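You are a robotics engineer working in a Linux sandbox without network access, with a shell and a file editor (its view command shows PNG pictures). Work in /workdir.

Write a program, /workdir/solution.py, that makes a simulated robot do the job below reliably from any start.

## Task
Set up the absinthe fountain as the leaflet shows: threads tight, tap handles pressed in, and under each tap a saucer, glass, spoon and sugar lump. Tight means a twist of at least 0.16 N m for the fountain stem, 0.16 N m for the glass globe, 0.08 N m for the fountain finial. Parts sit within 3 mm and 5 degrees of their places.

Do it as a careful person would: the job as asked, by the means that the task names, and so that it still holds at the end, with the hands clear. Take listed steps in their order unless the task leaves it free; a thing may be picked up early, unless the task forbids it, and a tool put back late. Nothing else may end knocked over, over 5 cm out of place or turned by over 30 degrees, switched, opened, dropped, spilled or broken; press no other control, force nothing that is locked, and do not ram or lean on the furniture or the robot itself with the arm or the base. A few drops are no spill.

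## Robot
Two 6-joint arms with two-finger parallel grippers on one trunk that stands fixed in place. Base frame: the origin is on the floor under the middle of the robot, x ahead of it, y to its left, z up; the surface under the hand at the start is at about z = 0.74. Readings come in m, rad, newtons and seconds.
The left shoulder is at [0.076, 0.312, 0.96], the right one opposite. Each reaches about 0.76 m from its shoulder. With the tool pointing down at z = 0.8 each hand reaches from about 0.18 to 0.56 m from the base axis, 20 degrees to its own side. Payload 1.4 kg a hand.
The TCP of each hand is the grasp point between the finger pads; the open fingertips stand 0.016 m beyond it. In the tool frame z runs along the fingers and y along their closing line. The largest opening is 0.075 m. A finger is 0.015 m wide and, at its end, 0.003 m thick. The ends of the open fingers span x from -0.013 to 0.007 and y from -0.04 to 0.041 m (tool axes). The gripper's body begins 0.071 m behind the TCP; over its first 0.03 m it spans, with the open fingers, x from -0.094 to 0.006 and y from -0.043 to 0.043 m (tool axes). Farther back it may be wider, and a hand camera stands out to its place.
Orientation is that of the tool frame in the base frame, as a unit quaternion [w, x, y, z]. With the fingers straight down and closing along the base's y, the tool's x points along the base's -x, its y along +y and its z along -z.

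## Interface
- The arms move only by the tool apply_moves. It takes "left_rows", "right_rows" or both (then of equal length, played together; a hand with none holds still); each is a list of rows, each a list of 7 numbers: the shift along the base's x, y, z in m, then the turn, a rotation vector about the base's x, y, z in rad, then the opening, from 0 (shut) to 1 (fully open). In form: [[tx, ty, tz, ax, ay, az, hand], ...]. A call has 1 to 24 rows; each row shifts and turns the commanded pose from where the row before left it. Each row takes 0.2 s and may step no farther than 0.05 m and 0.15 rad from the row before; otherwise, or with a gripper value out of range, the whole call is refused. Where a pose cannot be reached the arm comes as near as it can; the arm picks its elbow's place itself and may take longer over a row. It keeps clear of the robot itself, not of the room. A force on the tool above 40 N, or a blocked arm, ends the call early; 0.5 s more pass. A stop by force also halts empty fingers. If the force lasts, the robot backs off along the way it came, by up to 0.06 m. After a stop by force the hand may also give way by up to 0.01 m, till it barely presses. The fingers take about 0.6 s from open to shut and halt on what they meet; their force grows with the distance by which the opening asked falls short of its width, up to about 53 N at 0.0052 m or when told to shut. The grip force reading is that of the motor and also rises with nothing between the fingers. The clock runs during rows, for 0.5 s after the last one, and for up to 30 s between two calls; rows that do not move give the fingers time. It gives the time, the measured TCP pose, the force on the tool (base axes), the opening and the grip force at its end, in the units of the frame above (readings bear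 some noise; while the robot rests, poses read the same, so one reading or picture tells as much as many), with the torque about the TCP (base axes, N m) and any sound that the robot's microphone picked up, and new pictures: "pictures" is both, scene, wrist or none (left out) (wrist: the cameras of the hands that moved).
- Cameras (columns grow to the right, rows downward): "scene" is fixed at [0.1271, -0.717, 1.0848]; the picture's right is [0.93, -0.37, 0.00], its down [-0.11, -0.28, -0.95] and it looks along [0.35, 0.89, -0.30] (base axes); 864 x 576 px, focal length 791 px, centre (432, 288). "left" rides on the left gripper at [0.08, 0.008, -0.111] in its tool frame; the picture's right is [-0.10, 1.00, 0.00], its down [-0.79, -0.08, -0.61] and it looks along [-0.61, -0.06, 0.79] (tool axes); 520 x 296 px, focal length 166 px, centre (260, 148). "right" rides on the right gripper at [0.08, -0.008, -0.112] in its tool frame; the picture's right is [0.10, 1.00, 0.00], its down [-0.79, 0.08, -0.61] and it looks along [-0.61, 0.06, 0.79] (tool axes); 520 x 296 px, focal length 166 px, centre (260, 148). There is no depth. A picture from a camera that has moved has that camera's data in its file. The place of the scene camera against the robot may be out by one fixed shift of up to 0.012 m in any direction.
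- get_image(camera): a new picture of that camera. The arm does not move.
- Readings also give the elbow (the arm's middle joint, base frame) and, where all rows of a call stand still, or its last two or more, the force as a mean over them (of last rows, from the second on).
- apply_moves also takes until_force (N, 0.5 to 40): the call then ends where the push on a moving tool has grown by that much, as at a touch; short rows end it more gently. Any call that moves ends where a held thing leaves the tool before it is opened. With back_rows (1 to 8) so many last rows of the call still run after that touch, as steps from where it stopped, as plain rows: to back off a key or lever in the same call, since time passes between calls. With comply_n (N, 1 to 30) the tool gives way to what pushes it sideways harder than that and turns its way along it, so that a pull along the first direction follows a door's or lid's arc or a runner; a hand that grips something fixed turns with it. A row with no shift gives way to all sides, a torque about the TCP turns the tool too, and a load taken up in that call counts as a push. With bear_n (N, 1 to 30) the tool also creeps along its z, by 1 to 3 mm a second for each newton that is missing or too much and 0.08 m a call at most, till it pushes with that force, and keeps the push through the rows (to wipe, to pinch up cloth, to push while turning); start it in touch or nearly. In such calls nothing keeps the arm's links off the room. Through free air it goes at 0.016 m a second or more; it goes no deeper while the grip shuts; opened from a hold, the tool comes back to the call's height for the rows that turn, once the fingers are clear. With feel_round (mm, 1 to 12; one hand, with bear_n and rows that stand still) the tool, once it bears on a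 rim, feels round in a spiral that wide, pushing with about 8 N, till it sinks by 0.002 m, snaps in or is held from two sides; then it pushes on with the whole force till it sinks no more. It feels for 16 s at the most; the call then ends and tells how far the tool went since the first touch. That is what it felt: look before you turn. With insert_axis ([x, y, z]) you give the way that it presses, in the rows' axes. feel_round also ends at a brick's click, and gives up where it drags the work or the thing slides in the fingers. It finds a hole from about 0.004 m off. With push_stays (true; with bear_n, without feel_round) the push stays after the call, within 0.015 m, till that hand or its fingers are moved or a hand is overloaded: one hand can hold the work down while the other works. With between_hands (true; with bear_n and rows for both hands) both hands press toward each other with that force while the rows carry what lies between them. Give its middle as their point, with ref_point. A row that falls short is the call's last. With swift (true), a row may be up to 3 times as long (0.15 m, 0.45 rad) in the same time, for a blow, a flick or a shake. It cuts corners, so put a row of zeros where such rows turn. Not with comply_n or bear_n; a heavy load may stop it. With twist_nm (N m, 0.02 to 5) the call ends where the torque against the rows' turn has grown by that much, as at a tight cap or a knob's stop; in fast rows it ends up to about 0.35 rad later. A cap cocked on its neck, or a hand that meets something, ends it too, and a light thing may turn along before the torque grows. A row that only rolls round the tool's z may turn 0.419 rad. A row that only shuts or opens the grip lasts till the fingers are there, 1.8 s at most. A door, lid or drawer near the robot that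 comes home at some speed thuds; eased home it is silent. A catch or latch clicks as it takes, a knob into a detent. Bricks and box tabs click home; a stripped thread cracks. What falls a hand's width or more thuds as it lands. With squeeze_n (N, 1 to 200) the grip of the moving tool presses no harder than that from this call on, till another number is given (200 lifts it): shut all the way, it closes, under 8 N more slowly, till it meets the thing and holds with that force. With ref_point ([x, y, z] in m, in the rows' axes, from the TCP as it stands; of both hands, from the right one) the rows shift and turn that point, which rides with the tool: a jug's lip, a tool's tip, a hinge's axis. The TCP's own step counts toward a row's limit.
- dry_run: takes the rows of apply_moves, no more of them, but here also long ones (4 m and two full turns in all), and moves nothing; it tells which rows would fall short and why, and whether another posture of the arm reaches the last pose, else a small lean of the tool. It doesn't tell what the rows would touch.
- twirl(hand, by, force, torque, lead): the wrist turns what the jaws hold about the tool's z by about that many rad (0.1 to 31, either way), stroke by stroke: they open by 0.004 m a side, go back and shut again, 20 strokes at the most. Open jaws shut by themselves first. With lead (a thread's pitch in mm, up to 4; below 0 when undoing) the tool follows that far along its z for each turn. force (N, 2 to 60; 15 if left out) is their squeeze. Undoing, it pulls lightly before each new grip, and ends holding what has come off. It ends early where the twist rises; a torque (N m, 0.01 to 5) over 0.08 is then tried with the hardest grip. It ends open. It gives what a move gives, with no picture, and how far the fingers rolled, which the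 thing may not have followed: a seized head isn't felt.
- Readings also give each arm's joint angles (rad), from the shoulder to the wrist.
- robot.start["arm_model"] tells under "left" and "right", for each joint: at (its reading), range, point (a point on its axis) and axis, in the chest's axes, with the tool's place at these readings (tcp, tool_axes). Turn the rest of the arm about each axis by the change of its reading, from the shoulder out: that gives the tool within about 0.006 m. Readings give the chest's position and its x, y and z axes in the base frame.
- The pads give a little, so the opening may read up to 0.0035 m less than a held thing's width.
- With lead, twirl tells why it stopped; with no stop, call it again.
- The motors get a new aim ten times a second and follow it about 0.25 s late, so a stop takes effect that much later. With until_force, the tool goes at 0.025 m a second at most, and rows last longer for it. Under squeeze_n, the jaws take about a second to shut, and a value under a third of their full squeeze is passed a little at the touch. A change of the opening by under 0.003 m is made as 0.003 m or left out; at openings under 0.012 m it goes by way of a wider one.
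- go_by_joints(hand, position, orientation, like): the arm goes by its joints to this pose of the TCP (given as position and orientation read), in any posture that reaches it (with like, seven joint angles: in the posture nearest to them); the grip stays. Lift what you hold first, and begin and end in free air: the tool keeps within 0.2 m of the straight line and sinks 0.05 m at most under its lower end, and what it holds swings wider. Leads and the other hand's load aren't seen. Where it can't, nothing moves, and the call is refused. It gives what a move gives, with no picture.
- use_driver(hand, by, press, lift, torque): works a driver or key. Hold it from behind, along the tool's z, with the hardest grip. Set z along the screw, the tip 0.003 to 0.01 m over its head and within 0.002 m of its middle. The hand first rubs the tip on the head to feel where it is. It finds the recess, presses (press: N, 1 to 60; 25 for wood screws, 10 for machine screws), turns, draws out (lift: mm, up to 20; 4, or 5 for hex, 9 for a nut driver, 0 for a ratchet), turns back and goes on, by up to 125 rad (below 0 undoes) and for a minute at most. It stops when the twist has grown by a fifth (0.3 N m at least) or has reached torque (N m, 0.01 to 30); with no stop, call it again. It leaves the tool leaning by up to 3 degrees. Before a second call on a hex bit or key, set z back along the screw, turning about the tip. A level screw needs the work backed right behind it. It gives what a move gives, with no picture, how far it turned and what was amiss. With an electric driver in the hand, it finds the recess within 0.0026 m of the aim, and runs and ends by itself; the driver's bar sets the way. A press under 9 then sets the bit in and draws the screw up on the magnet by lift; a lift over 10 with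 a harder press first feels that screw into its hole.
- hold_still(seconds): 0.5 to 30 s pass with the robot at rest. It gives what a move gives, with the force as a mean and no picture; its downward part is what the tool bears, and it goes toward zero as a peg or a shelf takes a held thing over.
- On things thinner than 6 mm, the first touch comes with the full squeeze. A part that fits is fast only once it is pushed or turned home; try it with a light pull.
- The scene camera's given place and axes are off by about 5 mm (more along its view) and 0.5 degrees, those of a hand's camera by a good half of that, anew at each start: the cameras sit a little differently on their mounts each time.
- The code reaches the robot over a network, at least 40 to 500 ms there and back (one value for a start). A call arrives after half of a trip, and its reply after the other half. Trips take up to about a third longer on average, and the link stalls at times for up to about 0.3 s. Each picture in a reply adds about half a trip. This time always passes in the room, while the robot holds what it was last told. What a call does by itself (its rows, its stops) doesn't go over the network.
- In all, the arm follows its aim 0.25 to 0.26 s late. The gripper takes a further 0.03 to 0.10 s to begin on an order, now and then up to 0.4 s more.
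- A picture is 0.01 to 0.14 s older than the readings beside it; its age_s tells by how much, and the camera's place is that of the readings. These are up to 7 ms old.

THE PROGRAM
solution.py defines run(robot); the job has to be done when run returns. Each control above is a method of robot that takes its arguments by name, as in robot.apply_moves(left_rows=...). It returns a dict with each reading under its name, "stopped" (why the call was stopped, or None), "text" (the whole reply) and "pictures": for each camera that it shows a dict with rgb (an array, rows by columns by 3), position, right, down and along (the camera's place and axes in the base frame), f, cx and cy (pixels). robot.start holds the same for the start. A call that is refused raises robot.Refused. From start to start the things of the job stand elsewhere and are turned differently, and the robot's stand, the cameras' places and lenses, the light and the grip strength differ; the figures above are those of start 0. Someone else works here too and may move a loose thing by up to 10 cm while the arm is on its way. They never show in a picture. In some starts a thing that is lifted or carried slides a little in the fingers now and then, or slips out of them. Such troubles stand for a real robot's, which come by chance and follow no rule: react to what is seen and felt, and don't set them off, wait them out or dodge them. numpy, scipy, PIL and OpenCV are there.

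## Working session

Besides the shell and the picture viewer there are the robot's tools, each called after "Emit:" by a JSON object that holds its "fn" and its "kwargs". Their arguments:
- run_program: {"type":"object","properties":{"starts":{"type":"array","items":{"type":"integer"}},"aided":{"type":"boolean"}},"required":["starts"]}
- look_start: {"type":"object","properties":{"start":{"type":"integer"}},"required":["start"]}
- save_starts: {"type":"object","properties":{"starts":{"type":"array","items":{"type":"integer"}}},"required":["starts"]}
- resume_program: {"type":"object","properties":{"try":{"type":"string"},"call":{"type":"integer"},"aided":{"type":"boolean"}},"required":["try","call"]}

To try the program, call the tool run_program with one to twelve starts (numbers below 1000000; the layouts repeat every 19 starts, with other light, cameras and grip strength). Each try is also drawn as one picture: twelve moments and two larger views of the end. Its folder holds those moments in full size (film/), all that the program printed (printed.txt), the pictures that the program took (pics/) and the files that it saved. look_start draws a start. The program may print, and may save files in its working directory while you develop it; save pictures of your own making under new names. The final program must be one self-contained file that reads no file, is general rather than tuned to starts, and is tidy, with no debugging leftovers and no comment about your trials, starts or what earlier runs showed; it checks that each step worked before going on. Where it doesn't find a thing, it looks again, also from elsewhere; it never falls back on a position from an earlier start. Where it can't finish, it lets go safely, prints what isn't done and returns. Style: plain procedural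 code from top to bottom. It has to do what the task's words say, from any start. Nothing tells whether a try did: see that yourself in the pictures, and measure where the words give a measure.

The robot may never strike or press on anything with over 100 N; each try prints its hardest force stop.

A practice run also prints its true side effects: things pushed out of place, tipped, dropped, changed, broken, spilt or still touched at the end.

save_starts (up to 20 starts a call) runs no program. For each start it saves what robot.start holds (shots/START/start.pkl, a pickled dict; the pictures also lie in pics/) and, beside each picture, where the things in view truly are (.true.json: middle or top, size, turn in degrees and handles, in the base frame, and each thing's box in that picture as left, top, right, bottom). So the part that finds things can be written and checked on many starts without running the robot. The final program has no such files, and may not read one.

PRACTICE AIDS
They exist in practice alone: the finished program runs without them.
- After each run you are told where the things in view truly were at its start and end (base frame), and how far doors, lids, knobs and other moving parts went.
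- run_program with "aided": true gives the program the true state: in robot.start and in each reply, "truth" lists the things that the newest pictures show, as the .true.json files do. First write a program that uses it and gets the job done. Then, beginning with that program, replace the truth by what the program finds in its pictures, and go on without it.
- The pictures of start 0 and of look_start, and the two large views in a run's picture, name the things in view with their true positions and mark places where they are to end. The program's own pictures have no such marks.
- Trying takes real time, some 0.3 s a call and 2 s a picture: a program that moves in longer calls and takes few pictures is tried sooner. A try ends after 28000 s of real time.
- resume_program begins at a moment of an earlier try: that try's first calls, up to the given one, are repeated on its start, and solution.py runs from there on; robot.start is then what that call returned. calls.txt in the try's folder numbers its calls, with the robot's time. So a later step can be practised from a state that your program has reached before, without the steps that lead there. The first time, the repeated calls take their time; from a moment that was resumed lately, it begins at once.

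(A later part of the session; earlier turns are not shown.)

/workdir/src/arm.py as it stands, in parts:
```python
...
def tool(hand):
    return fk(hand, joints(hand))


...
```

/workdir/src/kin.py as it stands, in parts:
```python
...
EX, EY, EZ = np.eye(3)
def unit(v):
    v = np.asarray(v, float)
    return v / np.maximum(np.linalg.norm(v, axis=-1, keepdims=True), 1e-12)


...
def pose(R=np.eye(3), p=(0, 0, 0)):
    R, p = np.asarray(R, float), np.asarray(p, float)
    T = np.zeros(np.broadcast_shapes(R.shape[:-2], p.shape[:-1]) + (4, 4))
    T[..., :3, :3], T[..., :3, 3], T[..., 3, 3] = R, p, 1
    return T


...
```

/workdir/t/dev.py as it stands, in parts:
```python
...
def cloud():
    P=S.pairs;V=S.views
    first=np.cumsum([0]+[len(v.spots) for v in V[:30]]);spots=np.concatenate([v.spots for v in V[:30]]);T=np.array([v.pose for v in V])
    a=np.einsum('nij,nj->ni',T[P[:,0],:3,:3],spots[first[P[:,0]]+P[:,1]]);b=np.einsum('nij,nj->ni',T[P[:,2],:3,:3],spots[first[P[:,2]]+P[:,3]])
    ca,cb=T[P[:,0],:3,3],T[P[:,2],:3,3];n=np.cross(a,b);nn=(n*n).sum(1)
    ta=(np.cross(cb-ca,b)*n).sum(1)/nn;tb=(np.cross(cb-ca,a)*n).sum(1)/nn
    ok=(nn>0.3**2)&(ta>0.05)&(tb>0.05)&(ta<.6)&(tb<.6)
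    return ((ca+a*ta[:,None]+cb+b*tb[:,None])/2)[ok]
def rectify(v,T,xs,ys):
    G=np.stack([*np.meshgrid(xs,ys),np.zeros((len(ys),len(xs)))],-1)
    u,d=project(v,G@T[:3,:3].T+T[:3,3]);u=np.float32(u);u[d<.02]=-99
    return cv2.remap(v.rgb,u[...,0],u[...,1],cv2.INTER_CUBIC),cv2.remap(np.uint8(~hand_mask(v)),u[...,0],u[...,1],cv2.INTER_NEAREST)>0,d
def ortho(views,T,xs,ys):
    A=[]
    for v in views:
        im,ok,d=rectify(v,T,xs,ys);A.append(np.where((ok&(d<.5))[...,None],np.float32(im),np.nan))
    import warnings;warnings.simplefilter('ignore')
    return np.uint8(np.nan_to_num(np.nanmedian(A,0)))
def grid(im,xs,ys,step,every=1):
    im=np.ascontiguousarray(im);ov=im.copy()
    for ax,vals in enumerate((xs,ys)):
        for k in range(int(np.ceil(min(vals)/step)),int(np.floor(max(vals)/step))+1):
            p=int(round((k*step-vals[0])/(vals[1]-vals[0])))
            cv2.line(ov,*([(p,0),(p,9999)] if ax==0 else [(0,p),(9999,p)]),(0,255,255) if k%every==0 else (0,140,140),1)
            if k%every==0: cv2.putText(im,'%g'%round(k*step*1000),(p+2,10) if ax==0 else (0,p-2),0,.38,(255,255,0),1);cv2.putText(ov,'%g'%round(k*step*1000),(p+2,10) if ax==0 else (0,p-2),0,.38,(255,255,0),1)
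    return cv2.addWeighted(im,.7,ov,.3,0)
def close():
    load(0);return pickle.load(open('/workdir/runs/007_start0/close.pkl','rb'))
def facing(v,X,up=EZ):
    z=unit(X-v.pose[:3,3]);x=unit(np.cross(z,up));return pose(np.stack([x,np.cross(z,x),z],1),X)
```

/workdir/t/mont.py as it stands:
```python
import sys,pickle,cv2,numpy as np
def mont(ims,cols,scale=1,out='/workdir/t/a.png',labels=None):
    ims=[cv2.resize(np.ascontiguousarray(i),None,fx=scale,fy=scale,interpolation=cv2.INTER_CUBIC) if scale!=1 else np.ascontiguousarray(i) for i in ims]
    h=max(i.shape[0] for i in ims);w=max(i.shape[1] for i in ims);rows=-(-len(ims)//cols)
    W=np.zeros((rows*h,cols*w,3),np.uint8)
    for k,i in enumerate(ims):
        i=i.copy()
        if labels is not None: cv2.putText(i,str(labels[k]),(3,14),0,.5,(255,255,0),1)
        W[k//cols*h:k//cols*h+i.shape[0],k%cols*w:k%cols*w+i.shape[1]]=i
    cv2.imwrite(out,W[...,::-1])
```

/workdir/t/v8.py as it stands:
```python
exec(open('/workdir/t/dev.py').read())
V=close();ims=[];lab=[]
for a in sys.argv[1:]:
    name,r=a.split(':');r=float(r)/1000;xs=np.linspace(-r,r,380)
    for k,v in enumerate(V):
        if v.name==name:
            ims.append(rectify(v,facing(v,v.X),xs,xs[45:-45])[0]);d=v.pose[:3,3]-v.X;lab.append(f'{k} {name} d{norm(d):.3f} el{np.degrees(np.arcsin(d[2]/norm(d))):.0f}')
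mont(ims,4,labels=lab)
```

View /workdir/t/a.png

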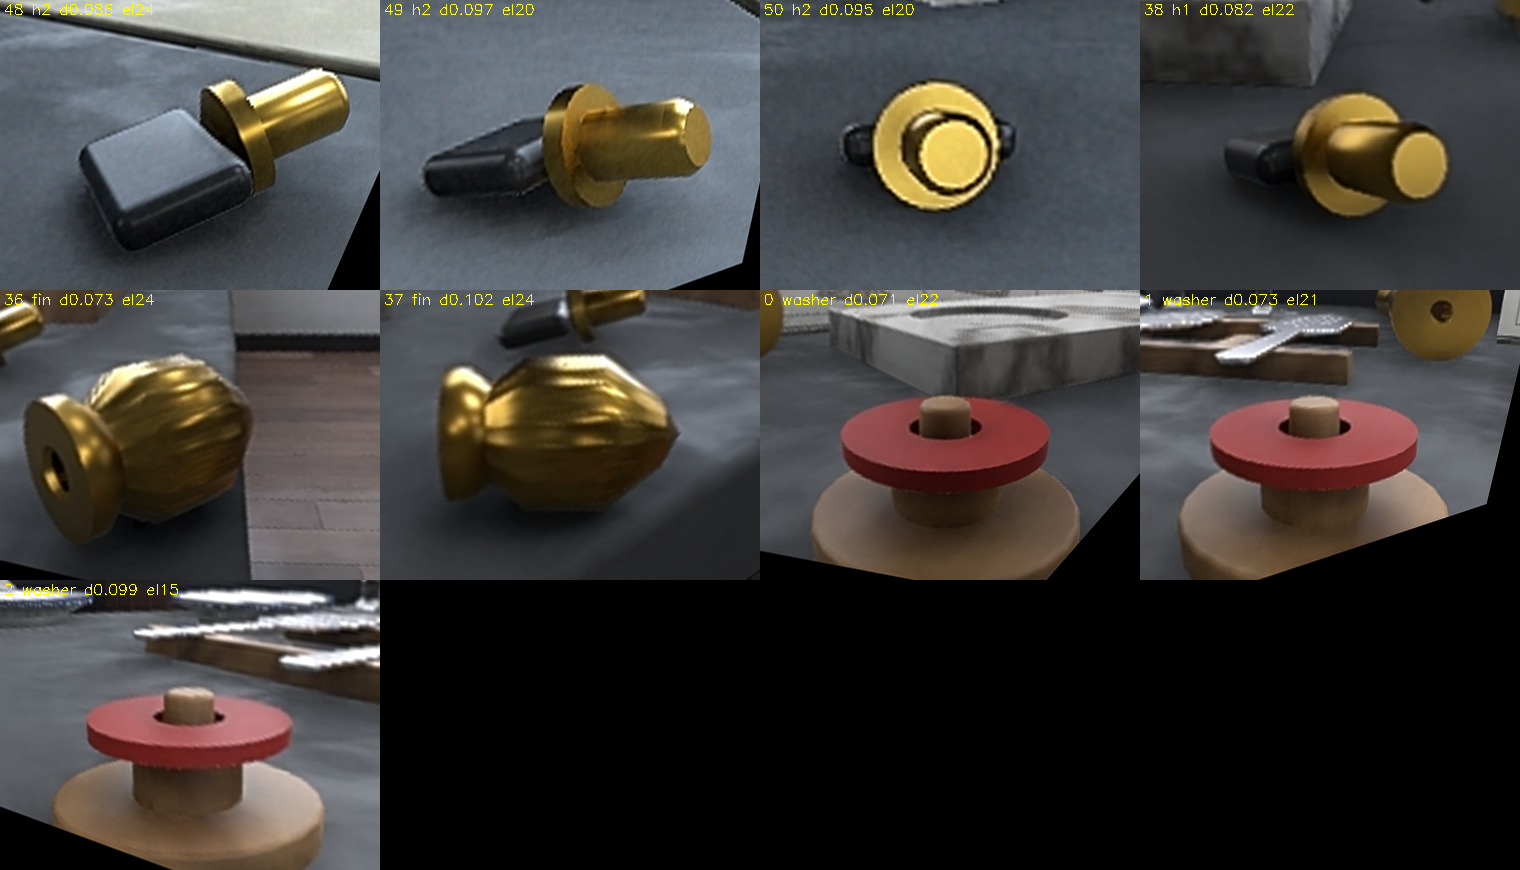

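```bash
cd /workdir; python3 t/v8.py bar:60 barL:45 barR:45 stemfoot:45 stud:25 lid:45
```

```text
(no output)
```

View /workdir/t/a.png

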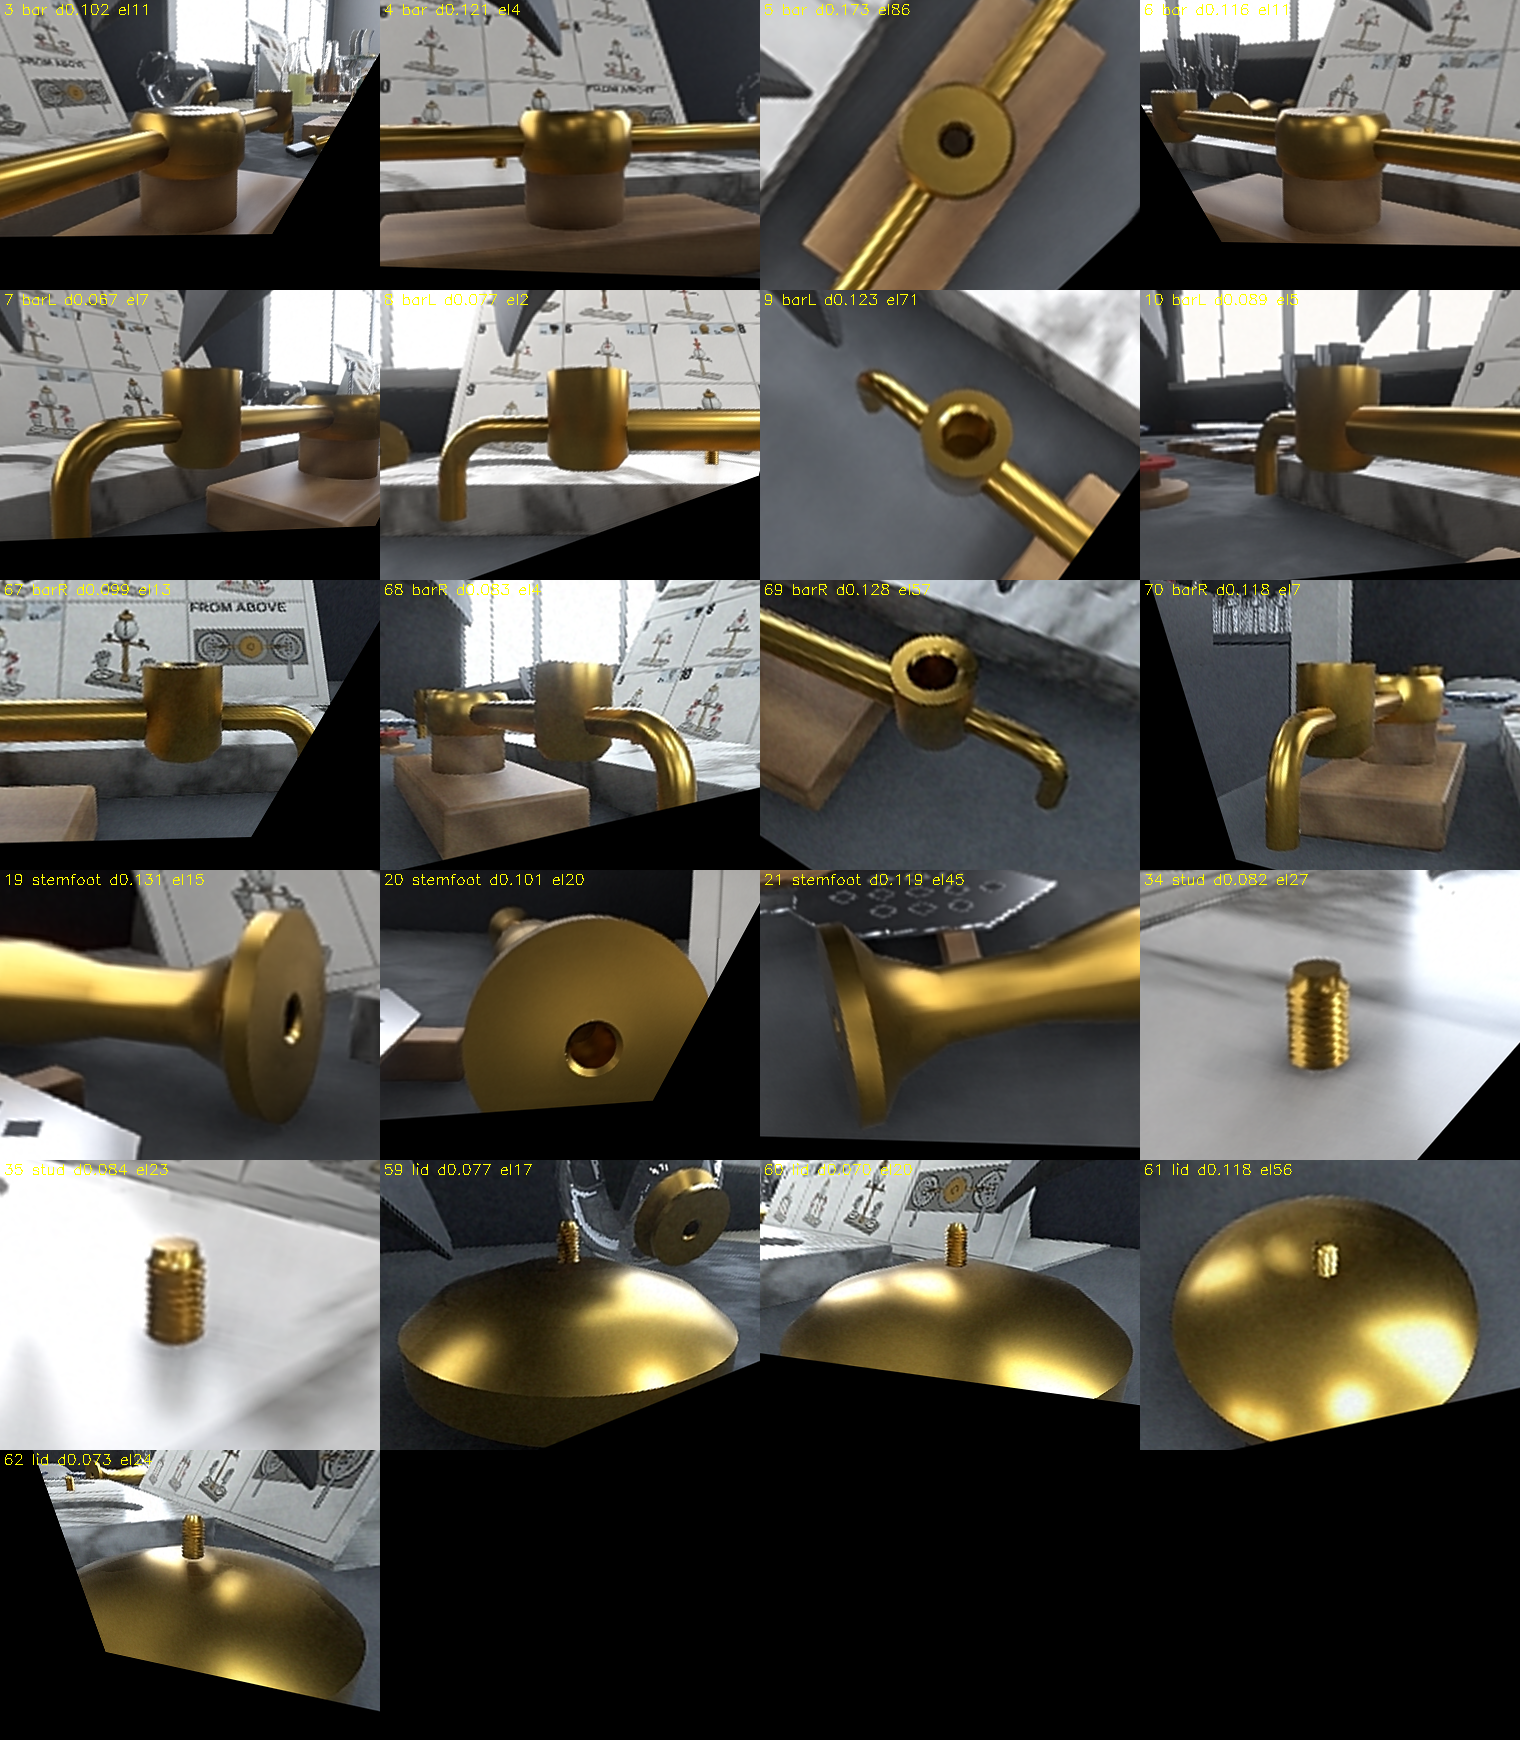

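```bash
cd /workdir; python3 t/v8.py g1:90 globe:100 guard:80 s1:65 dish:45
```

```text
(no output)
```

View /workdir/t/a.png

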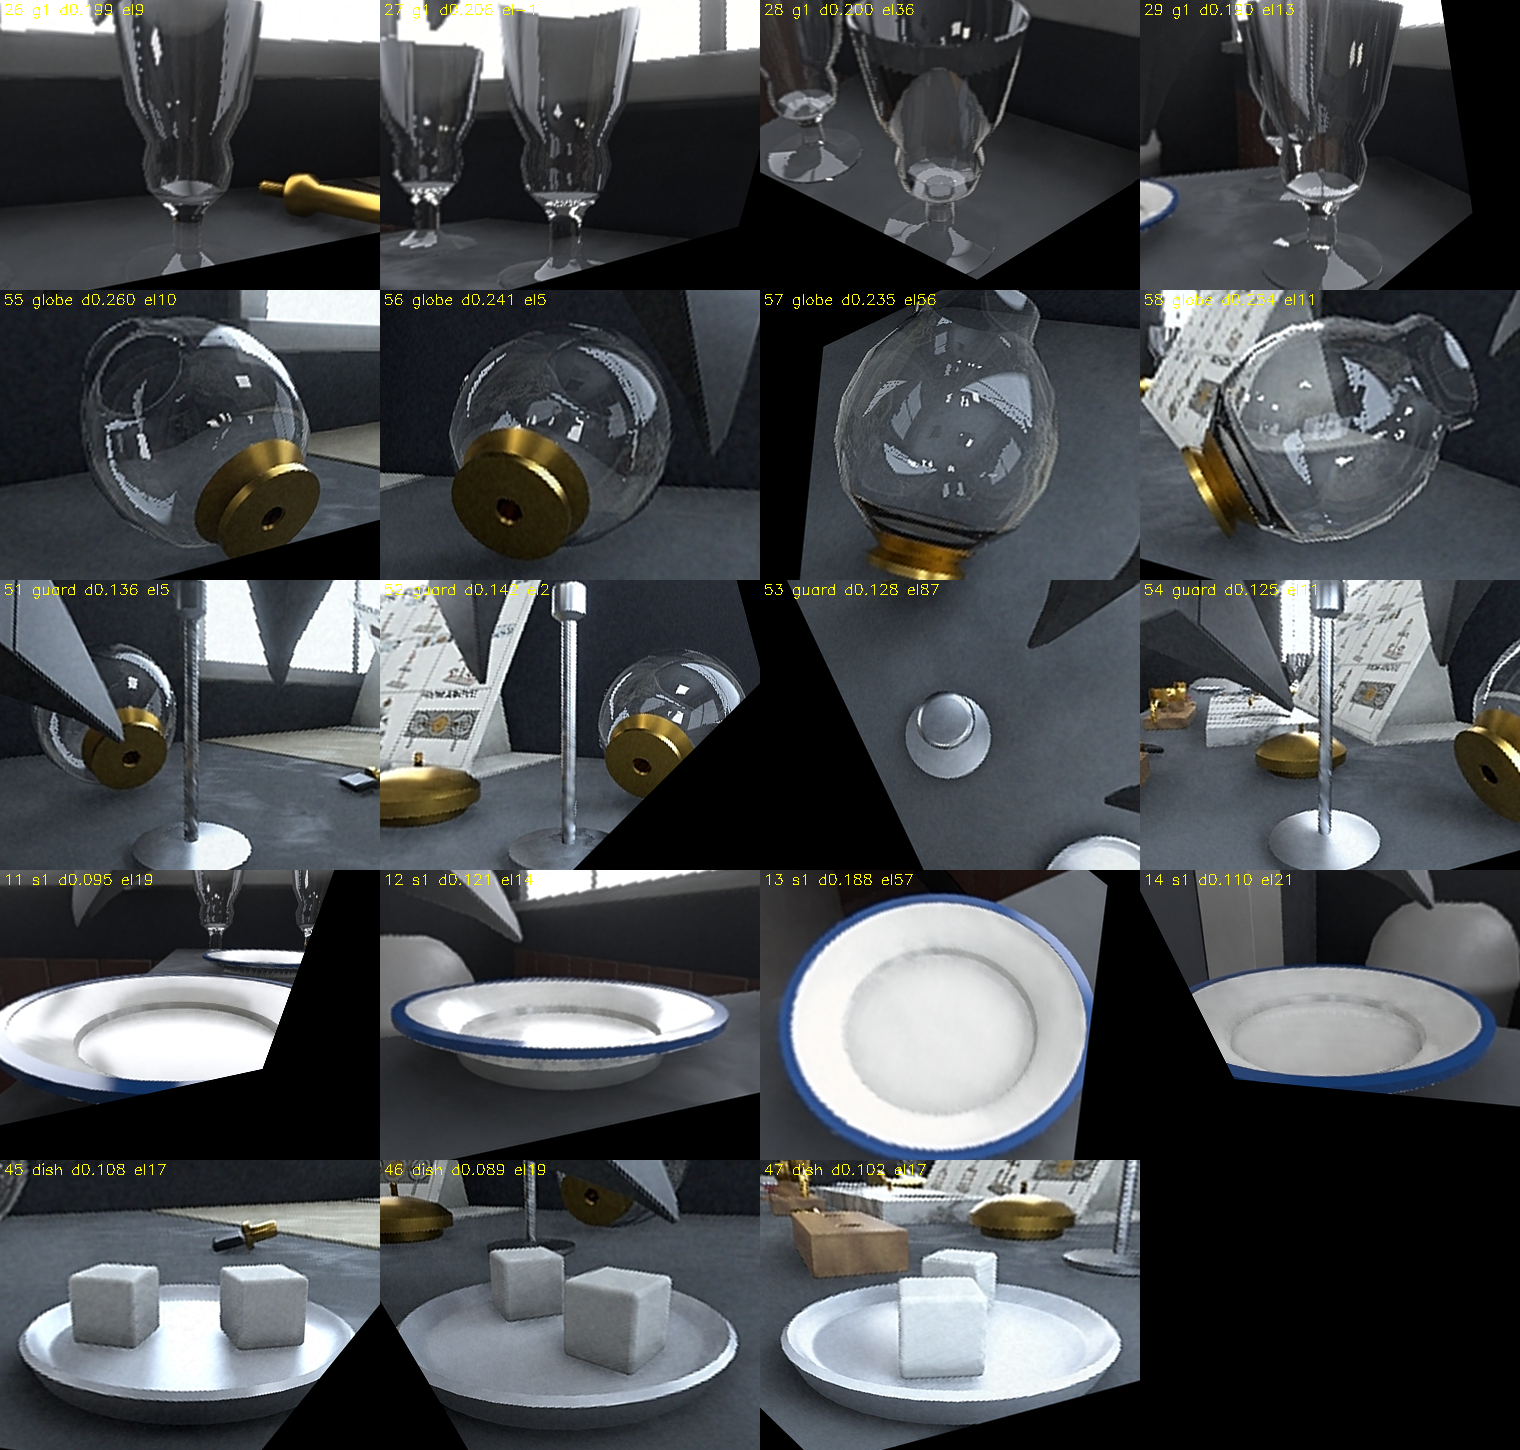

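```bash
cd /workdir; cat > t/v9.py <<'EOF'
exec(open('/workdir/t/dev.py').read())
V=close();X=cloud()
m=(X[:,2]>.78)&(abs(X[:,1]-.245)<.25)&(abs(X[:,0]-.595-(X[:,2]-.74)*.58)<.05);w=np.ones(m.sum());A=np.c_[w,X[m,1]-.245,X[m,2]-.74]
for i in range(100):
    c=np.linalg.lstsq(A*w[:,None],X[m,0]*w,rcond=None)[0];r=X[m,0]-A@c;w=1/np.sqrt(1+(r/.001)**2)
n=unit([1,-c[1],-c[2]]);x=unit(np.cross(n,EZ));T=pose(np.stack([x,np.cross(n,x),n],1),(c[0],.245,.74));print(T)
print([(k,v.name) for k,v in enumerate(V) if v.name=='leaf'])
xs=np.arange(-.225,.225,.0003);ys=np.arange(-.33,.02,.0003)
best=np.zeros((len(ys),len(xs)));out=np.zeros(best.shape+(3,),np.uint8)
G=np.stack([*np.meshgrid(xs,ys),np.zeros(best.shape)],-1)@T[:3,:3].T+T[:3,3]
for v in [v for v in V if v.name=='leaf']+[V[33],V[34],V[35]]:
    im,ok,d=rectify(v,T,xs,ys);ok=cv2.erode(np.uint8(ok),np.ones((25,25)))>0
    s=ok*abs((T[:3,3]-v.pose[:3,3])@n)/d**3;out[s>best]=im[s>best];best=np.maximum(best,s)
cv2.imwrite('/workdir/t/b.png',out[...,::-1])
EOF
python3 t/v9.py
```

```text
[[ 0.018 -0.509  0.861  0.595]
 [-1.    -0.009  0.015  0.245]
 [ 0.    -0.861 -0.509  0.74 ]
 [ 0.     0.     0.     1.   ]]
[(39, 'leaf'), (40, 'leaf'), (41, 'leaf'), (42, 'leaf'), (43, 'leaf'), (44, 'leaf')]
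```

View /workdir/t/b.png

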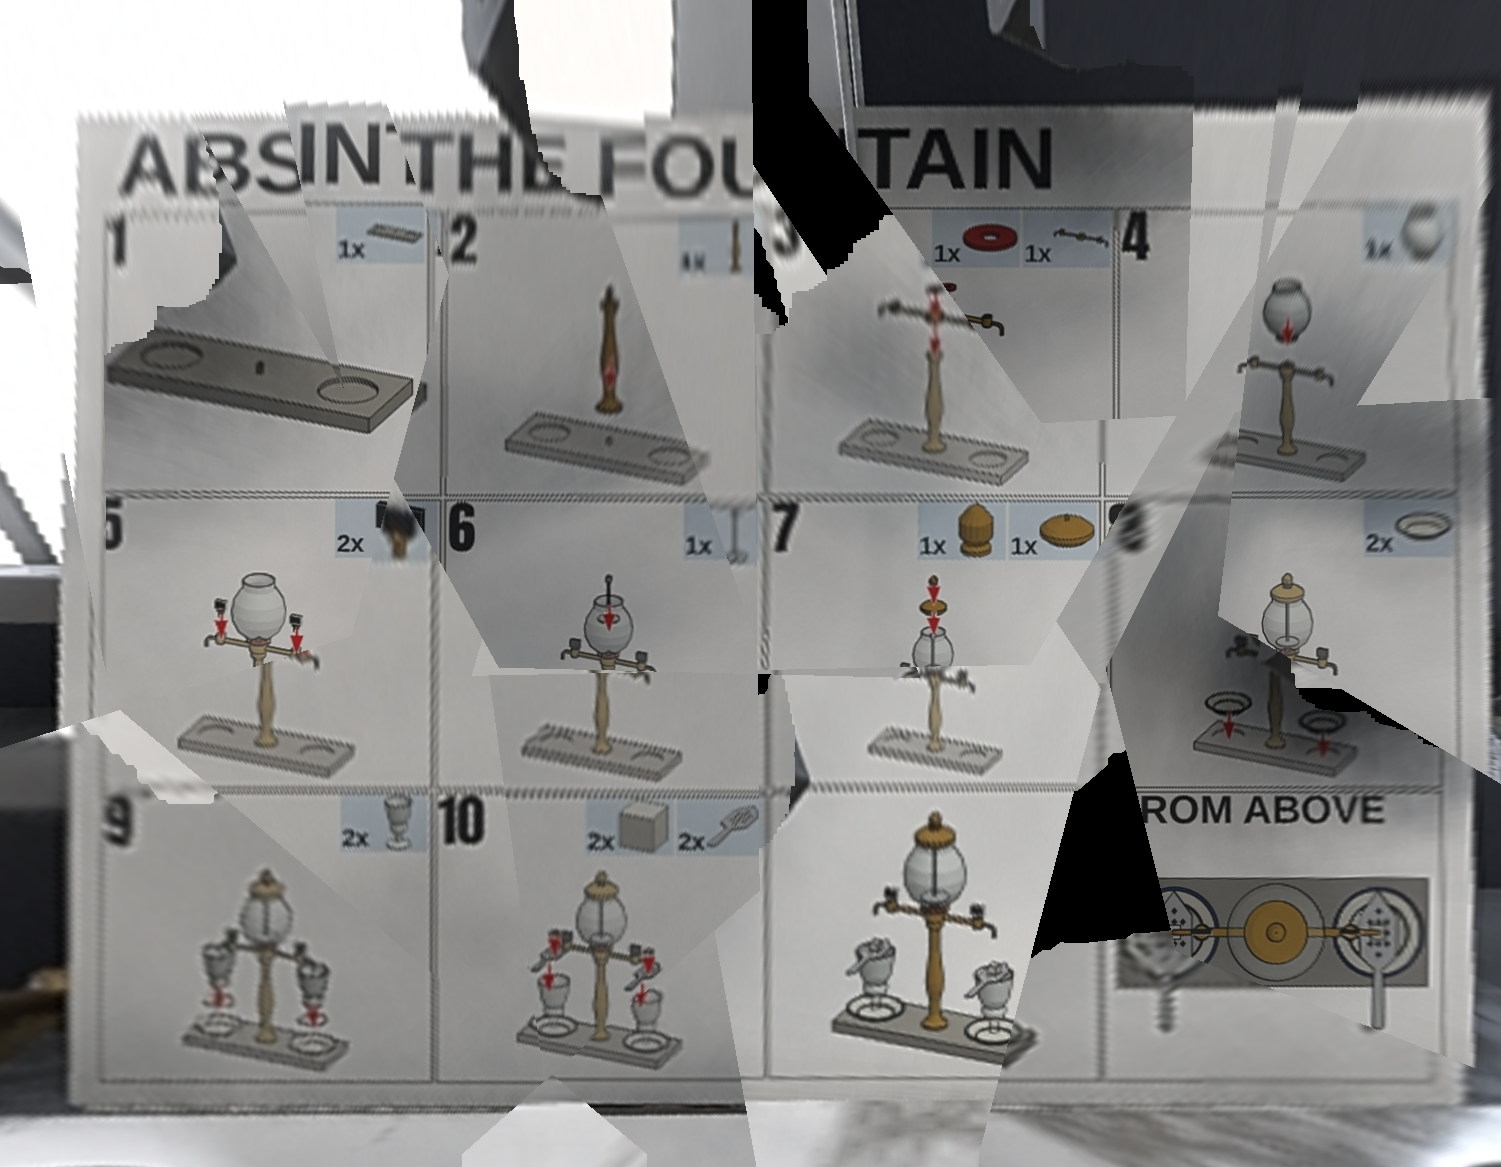

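```bash
cd /workdir; cat >> t/v9.py <<'EOF'
ims=[]
xs=np.arange(.10,.215,.00016);ys=np.arange(-.08,-.012,.00016)
for k in (39,33):
    ims.append(grid(rectify(V[k],T,xs,ys)[0],xs,ys,.01))
xs=np.arange(.0,.115,.00016);ys=np.arange(-.088,-.02,.00016)
ims.append(rectify(V[39],T,xs,ys)[0])
ims.append(cv2.resize(V[44].rgb[::-1,::-1],None,fx=1.38,fy=1.38))
mont(ims,2)
for v in V[39:45]: print(v.tool[:3,3],v.tool[:3,2],v.pose[:3,3])
EOF
python3 t/v9.py | tail -6; grep -n -B3 -A2 -i "block" runs/007_start0/calls.txt | cut -c1-260
```

```text
[0.595 0.027 0.853] [ 0.105 -0.926 -0.363] [0.551 0.158 0.824]
[ 0.635 -0.001  0.905] [ 0.27  -0.915 -0.299] [0.619 0.134 0.865]
[0.649 0.242 0.94 ] [ 0.589  0.807 -0.04 ] [0.57  0.152 0.864]
[0.64  0.241 0.939] [ 0.599 -0.801 -0.014] [0.567 0.332 0.859]
[0.638 0.458 0.932] [ 0.262  0.907 -0.329] [0.582 0.333 0.896]
[0.683 0.093 1.015] [ 0.443 -0.896 -0.017] [0.61  0.188 0.938]
```

View /workdir/t/a.png

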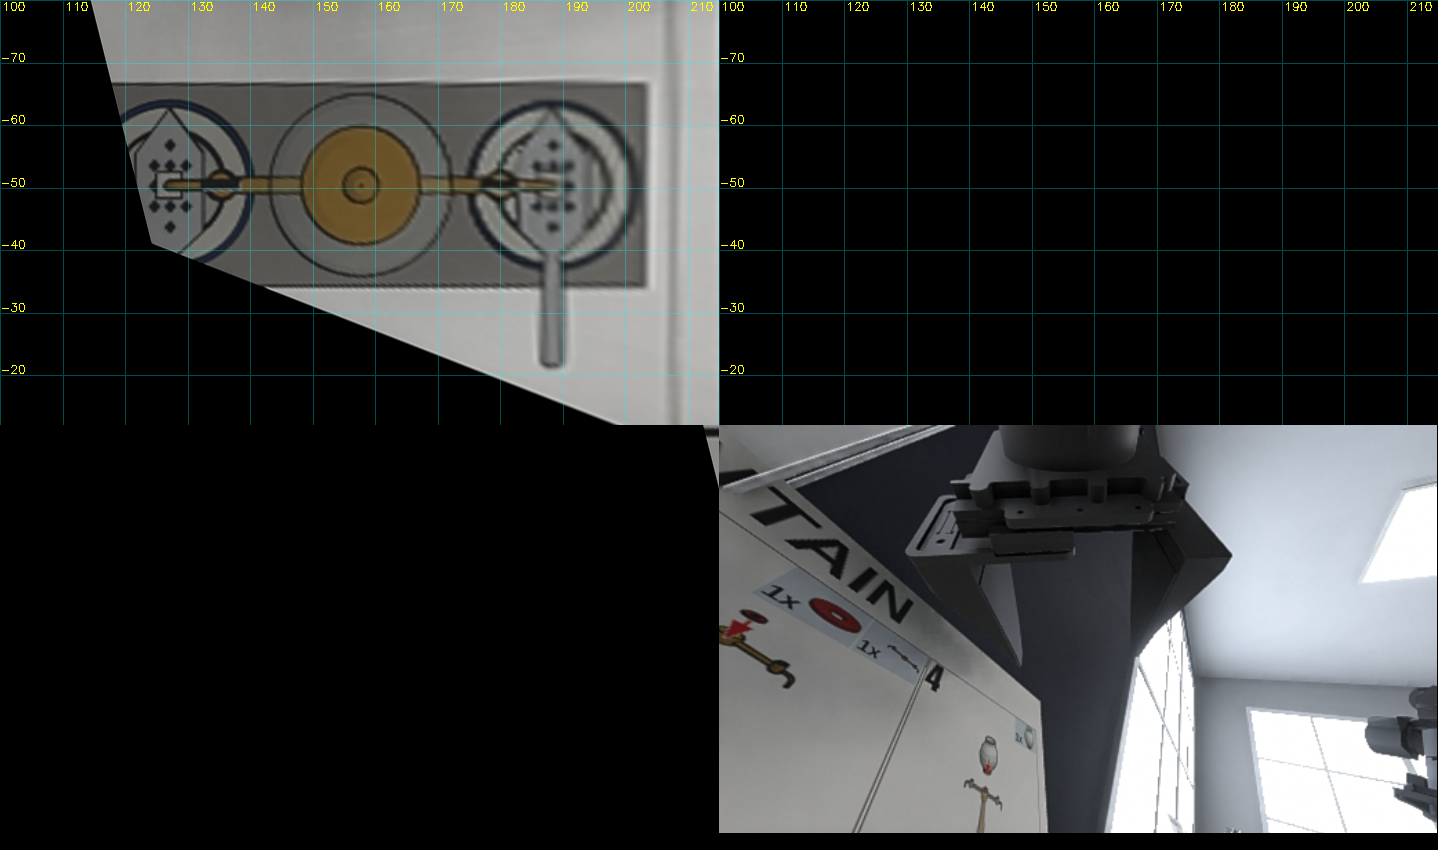

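```bash
cd /workdir
sed -n 146,156p runs/007_start0/calls.txt | cut -c1-300; ls runs/007_start0/film; grep -n -i "stop" runs/007_start0/calls.txt | cut -c1-200
```

```text
146 272.8 s get_image
147 276.8 s apply_moves
148 280.7 s apply_moves
149 281.7 s apply_moves
150 281.9 s get_image
151 285.2 s apply_moves
152 287.4 s apply_moves
153 292.0 s apply_moves
154 296.9 s apply_moves
155 297.9 s apply_moves
156 298.1 s get_image
00_0s.png
01_29s.png
02_50s.png
03_78s.png
04_104s.png
05_124s.png
06_161s.png
07_193s.png
08_246s.png
09_308s.png
10_365s.png
11_442s.png
```

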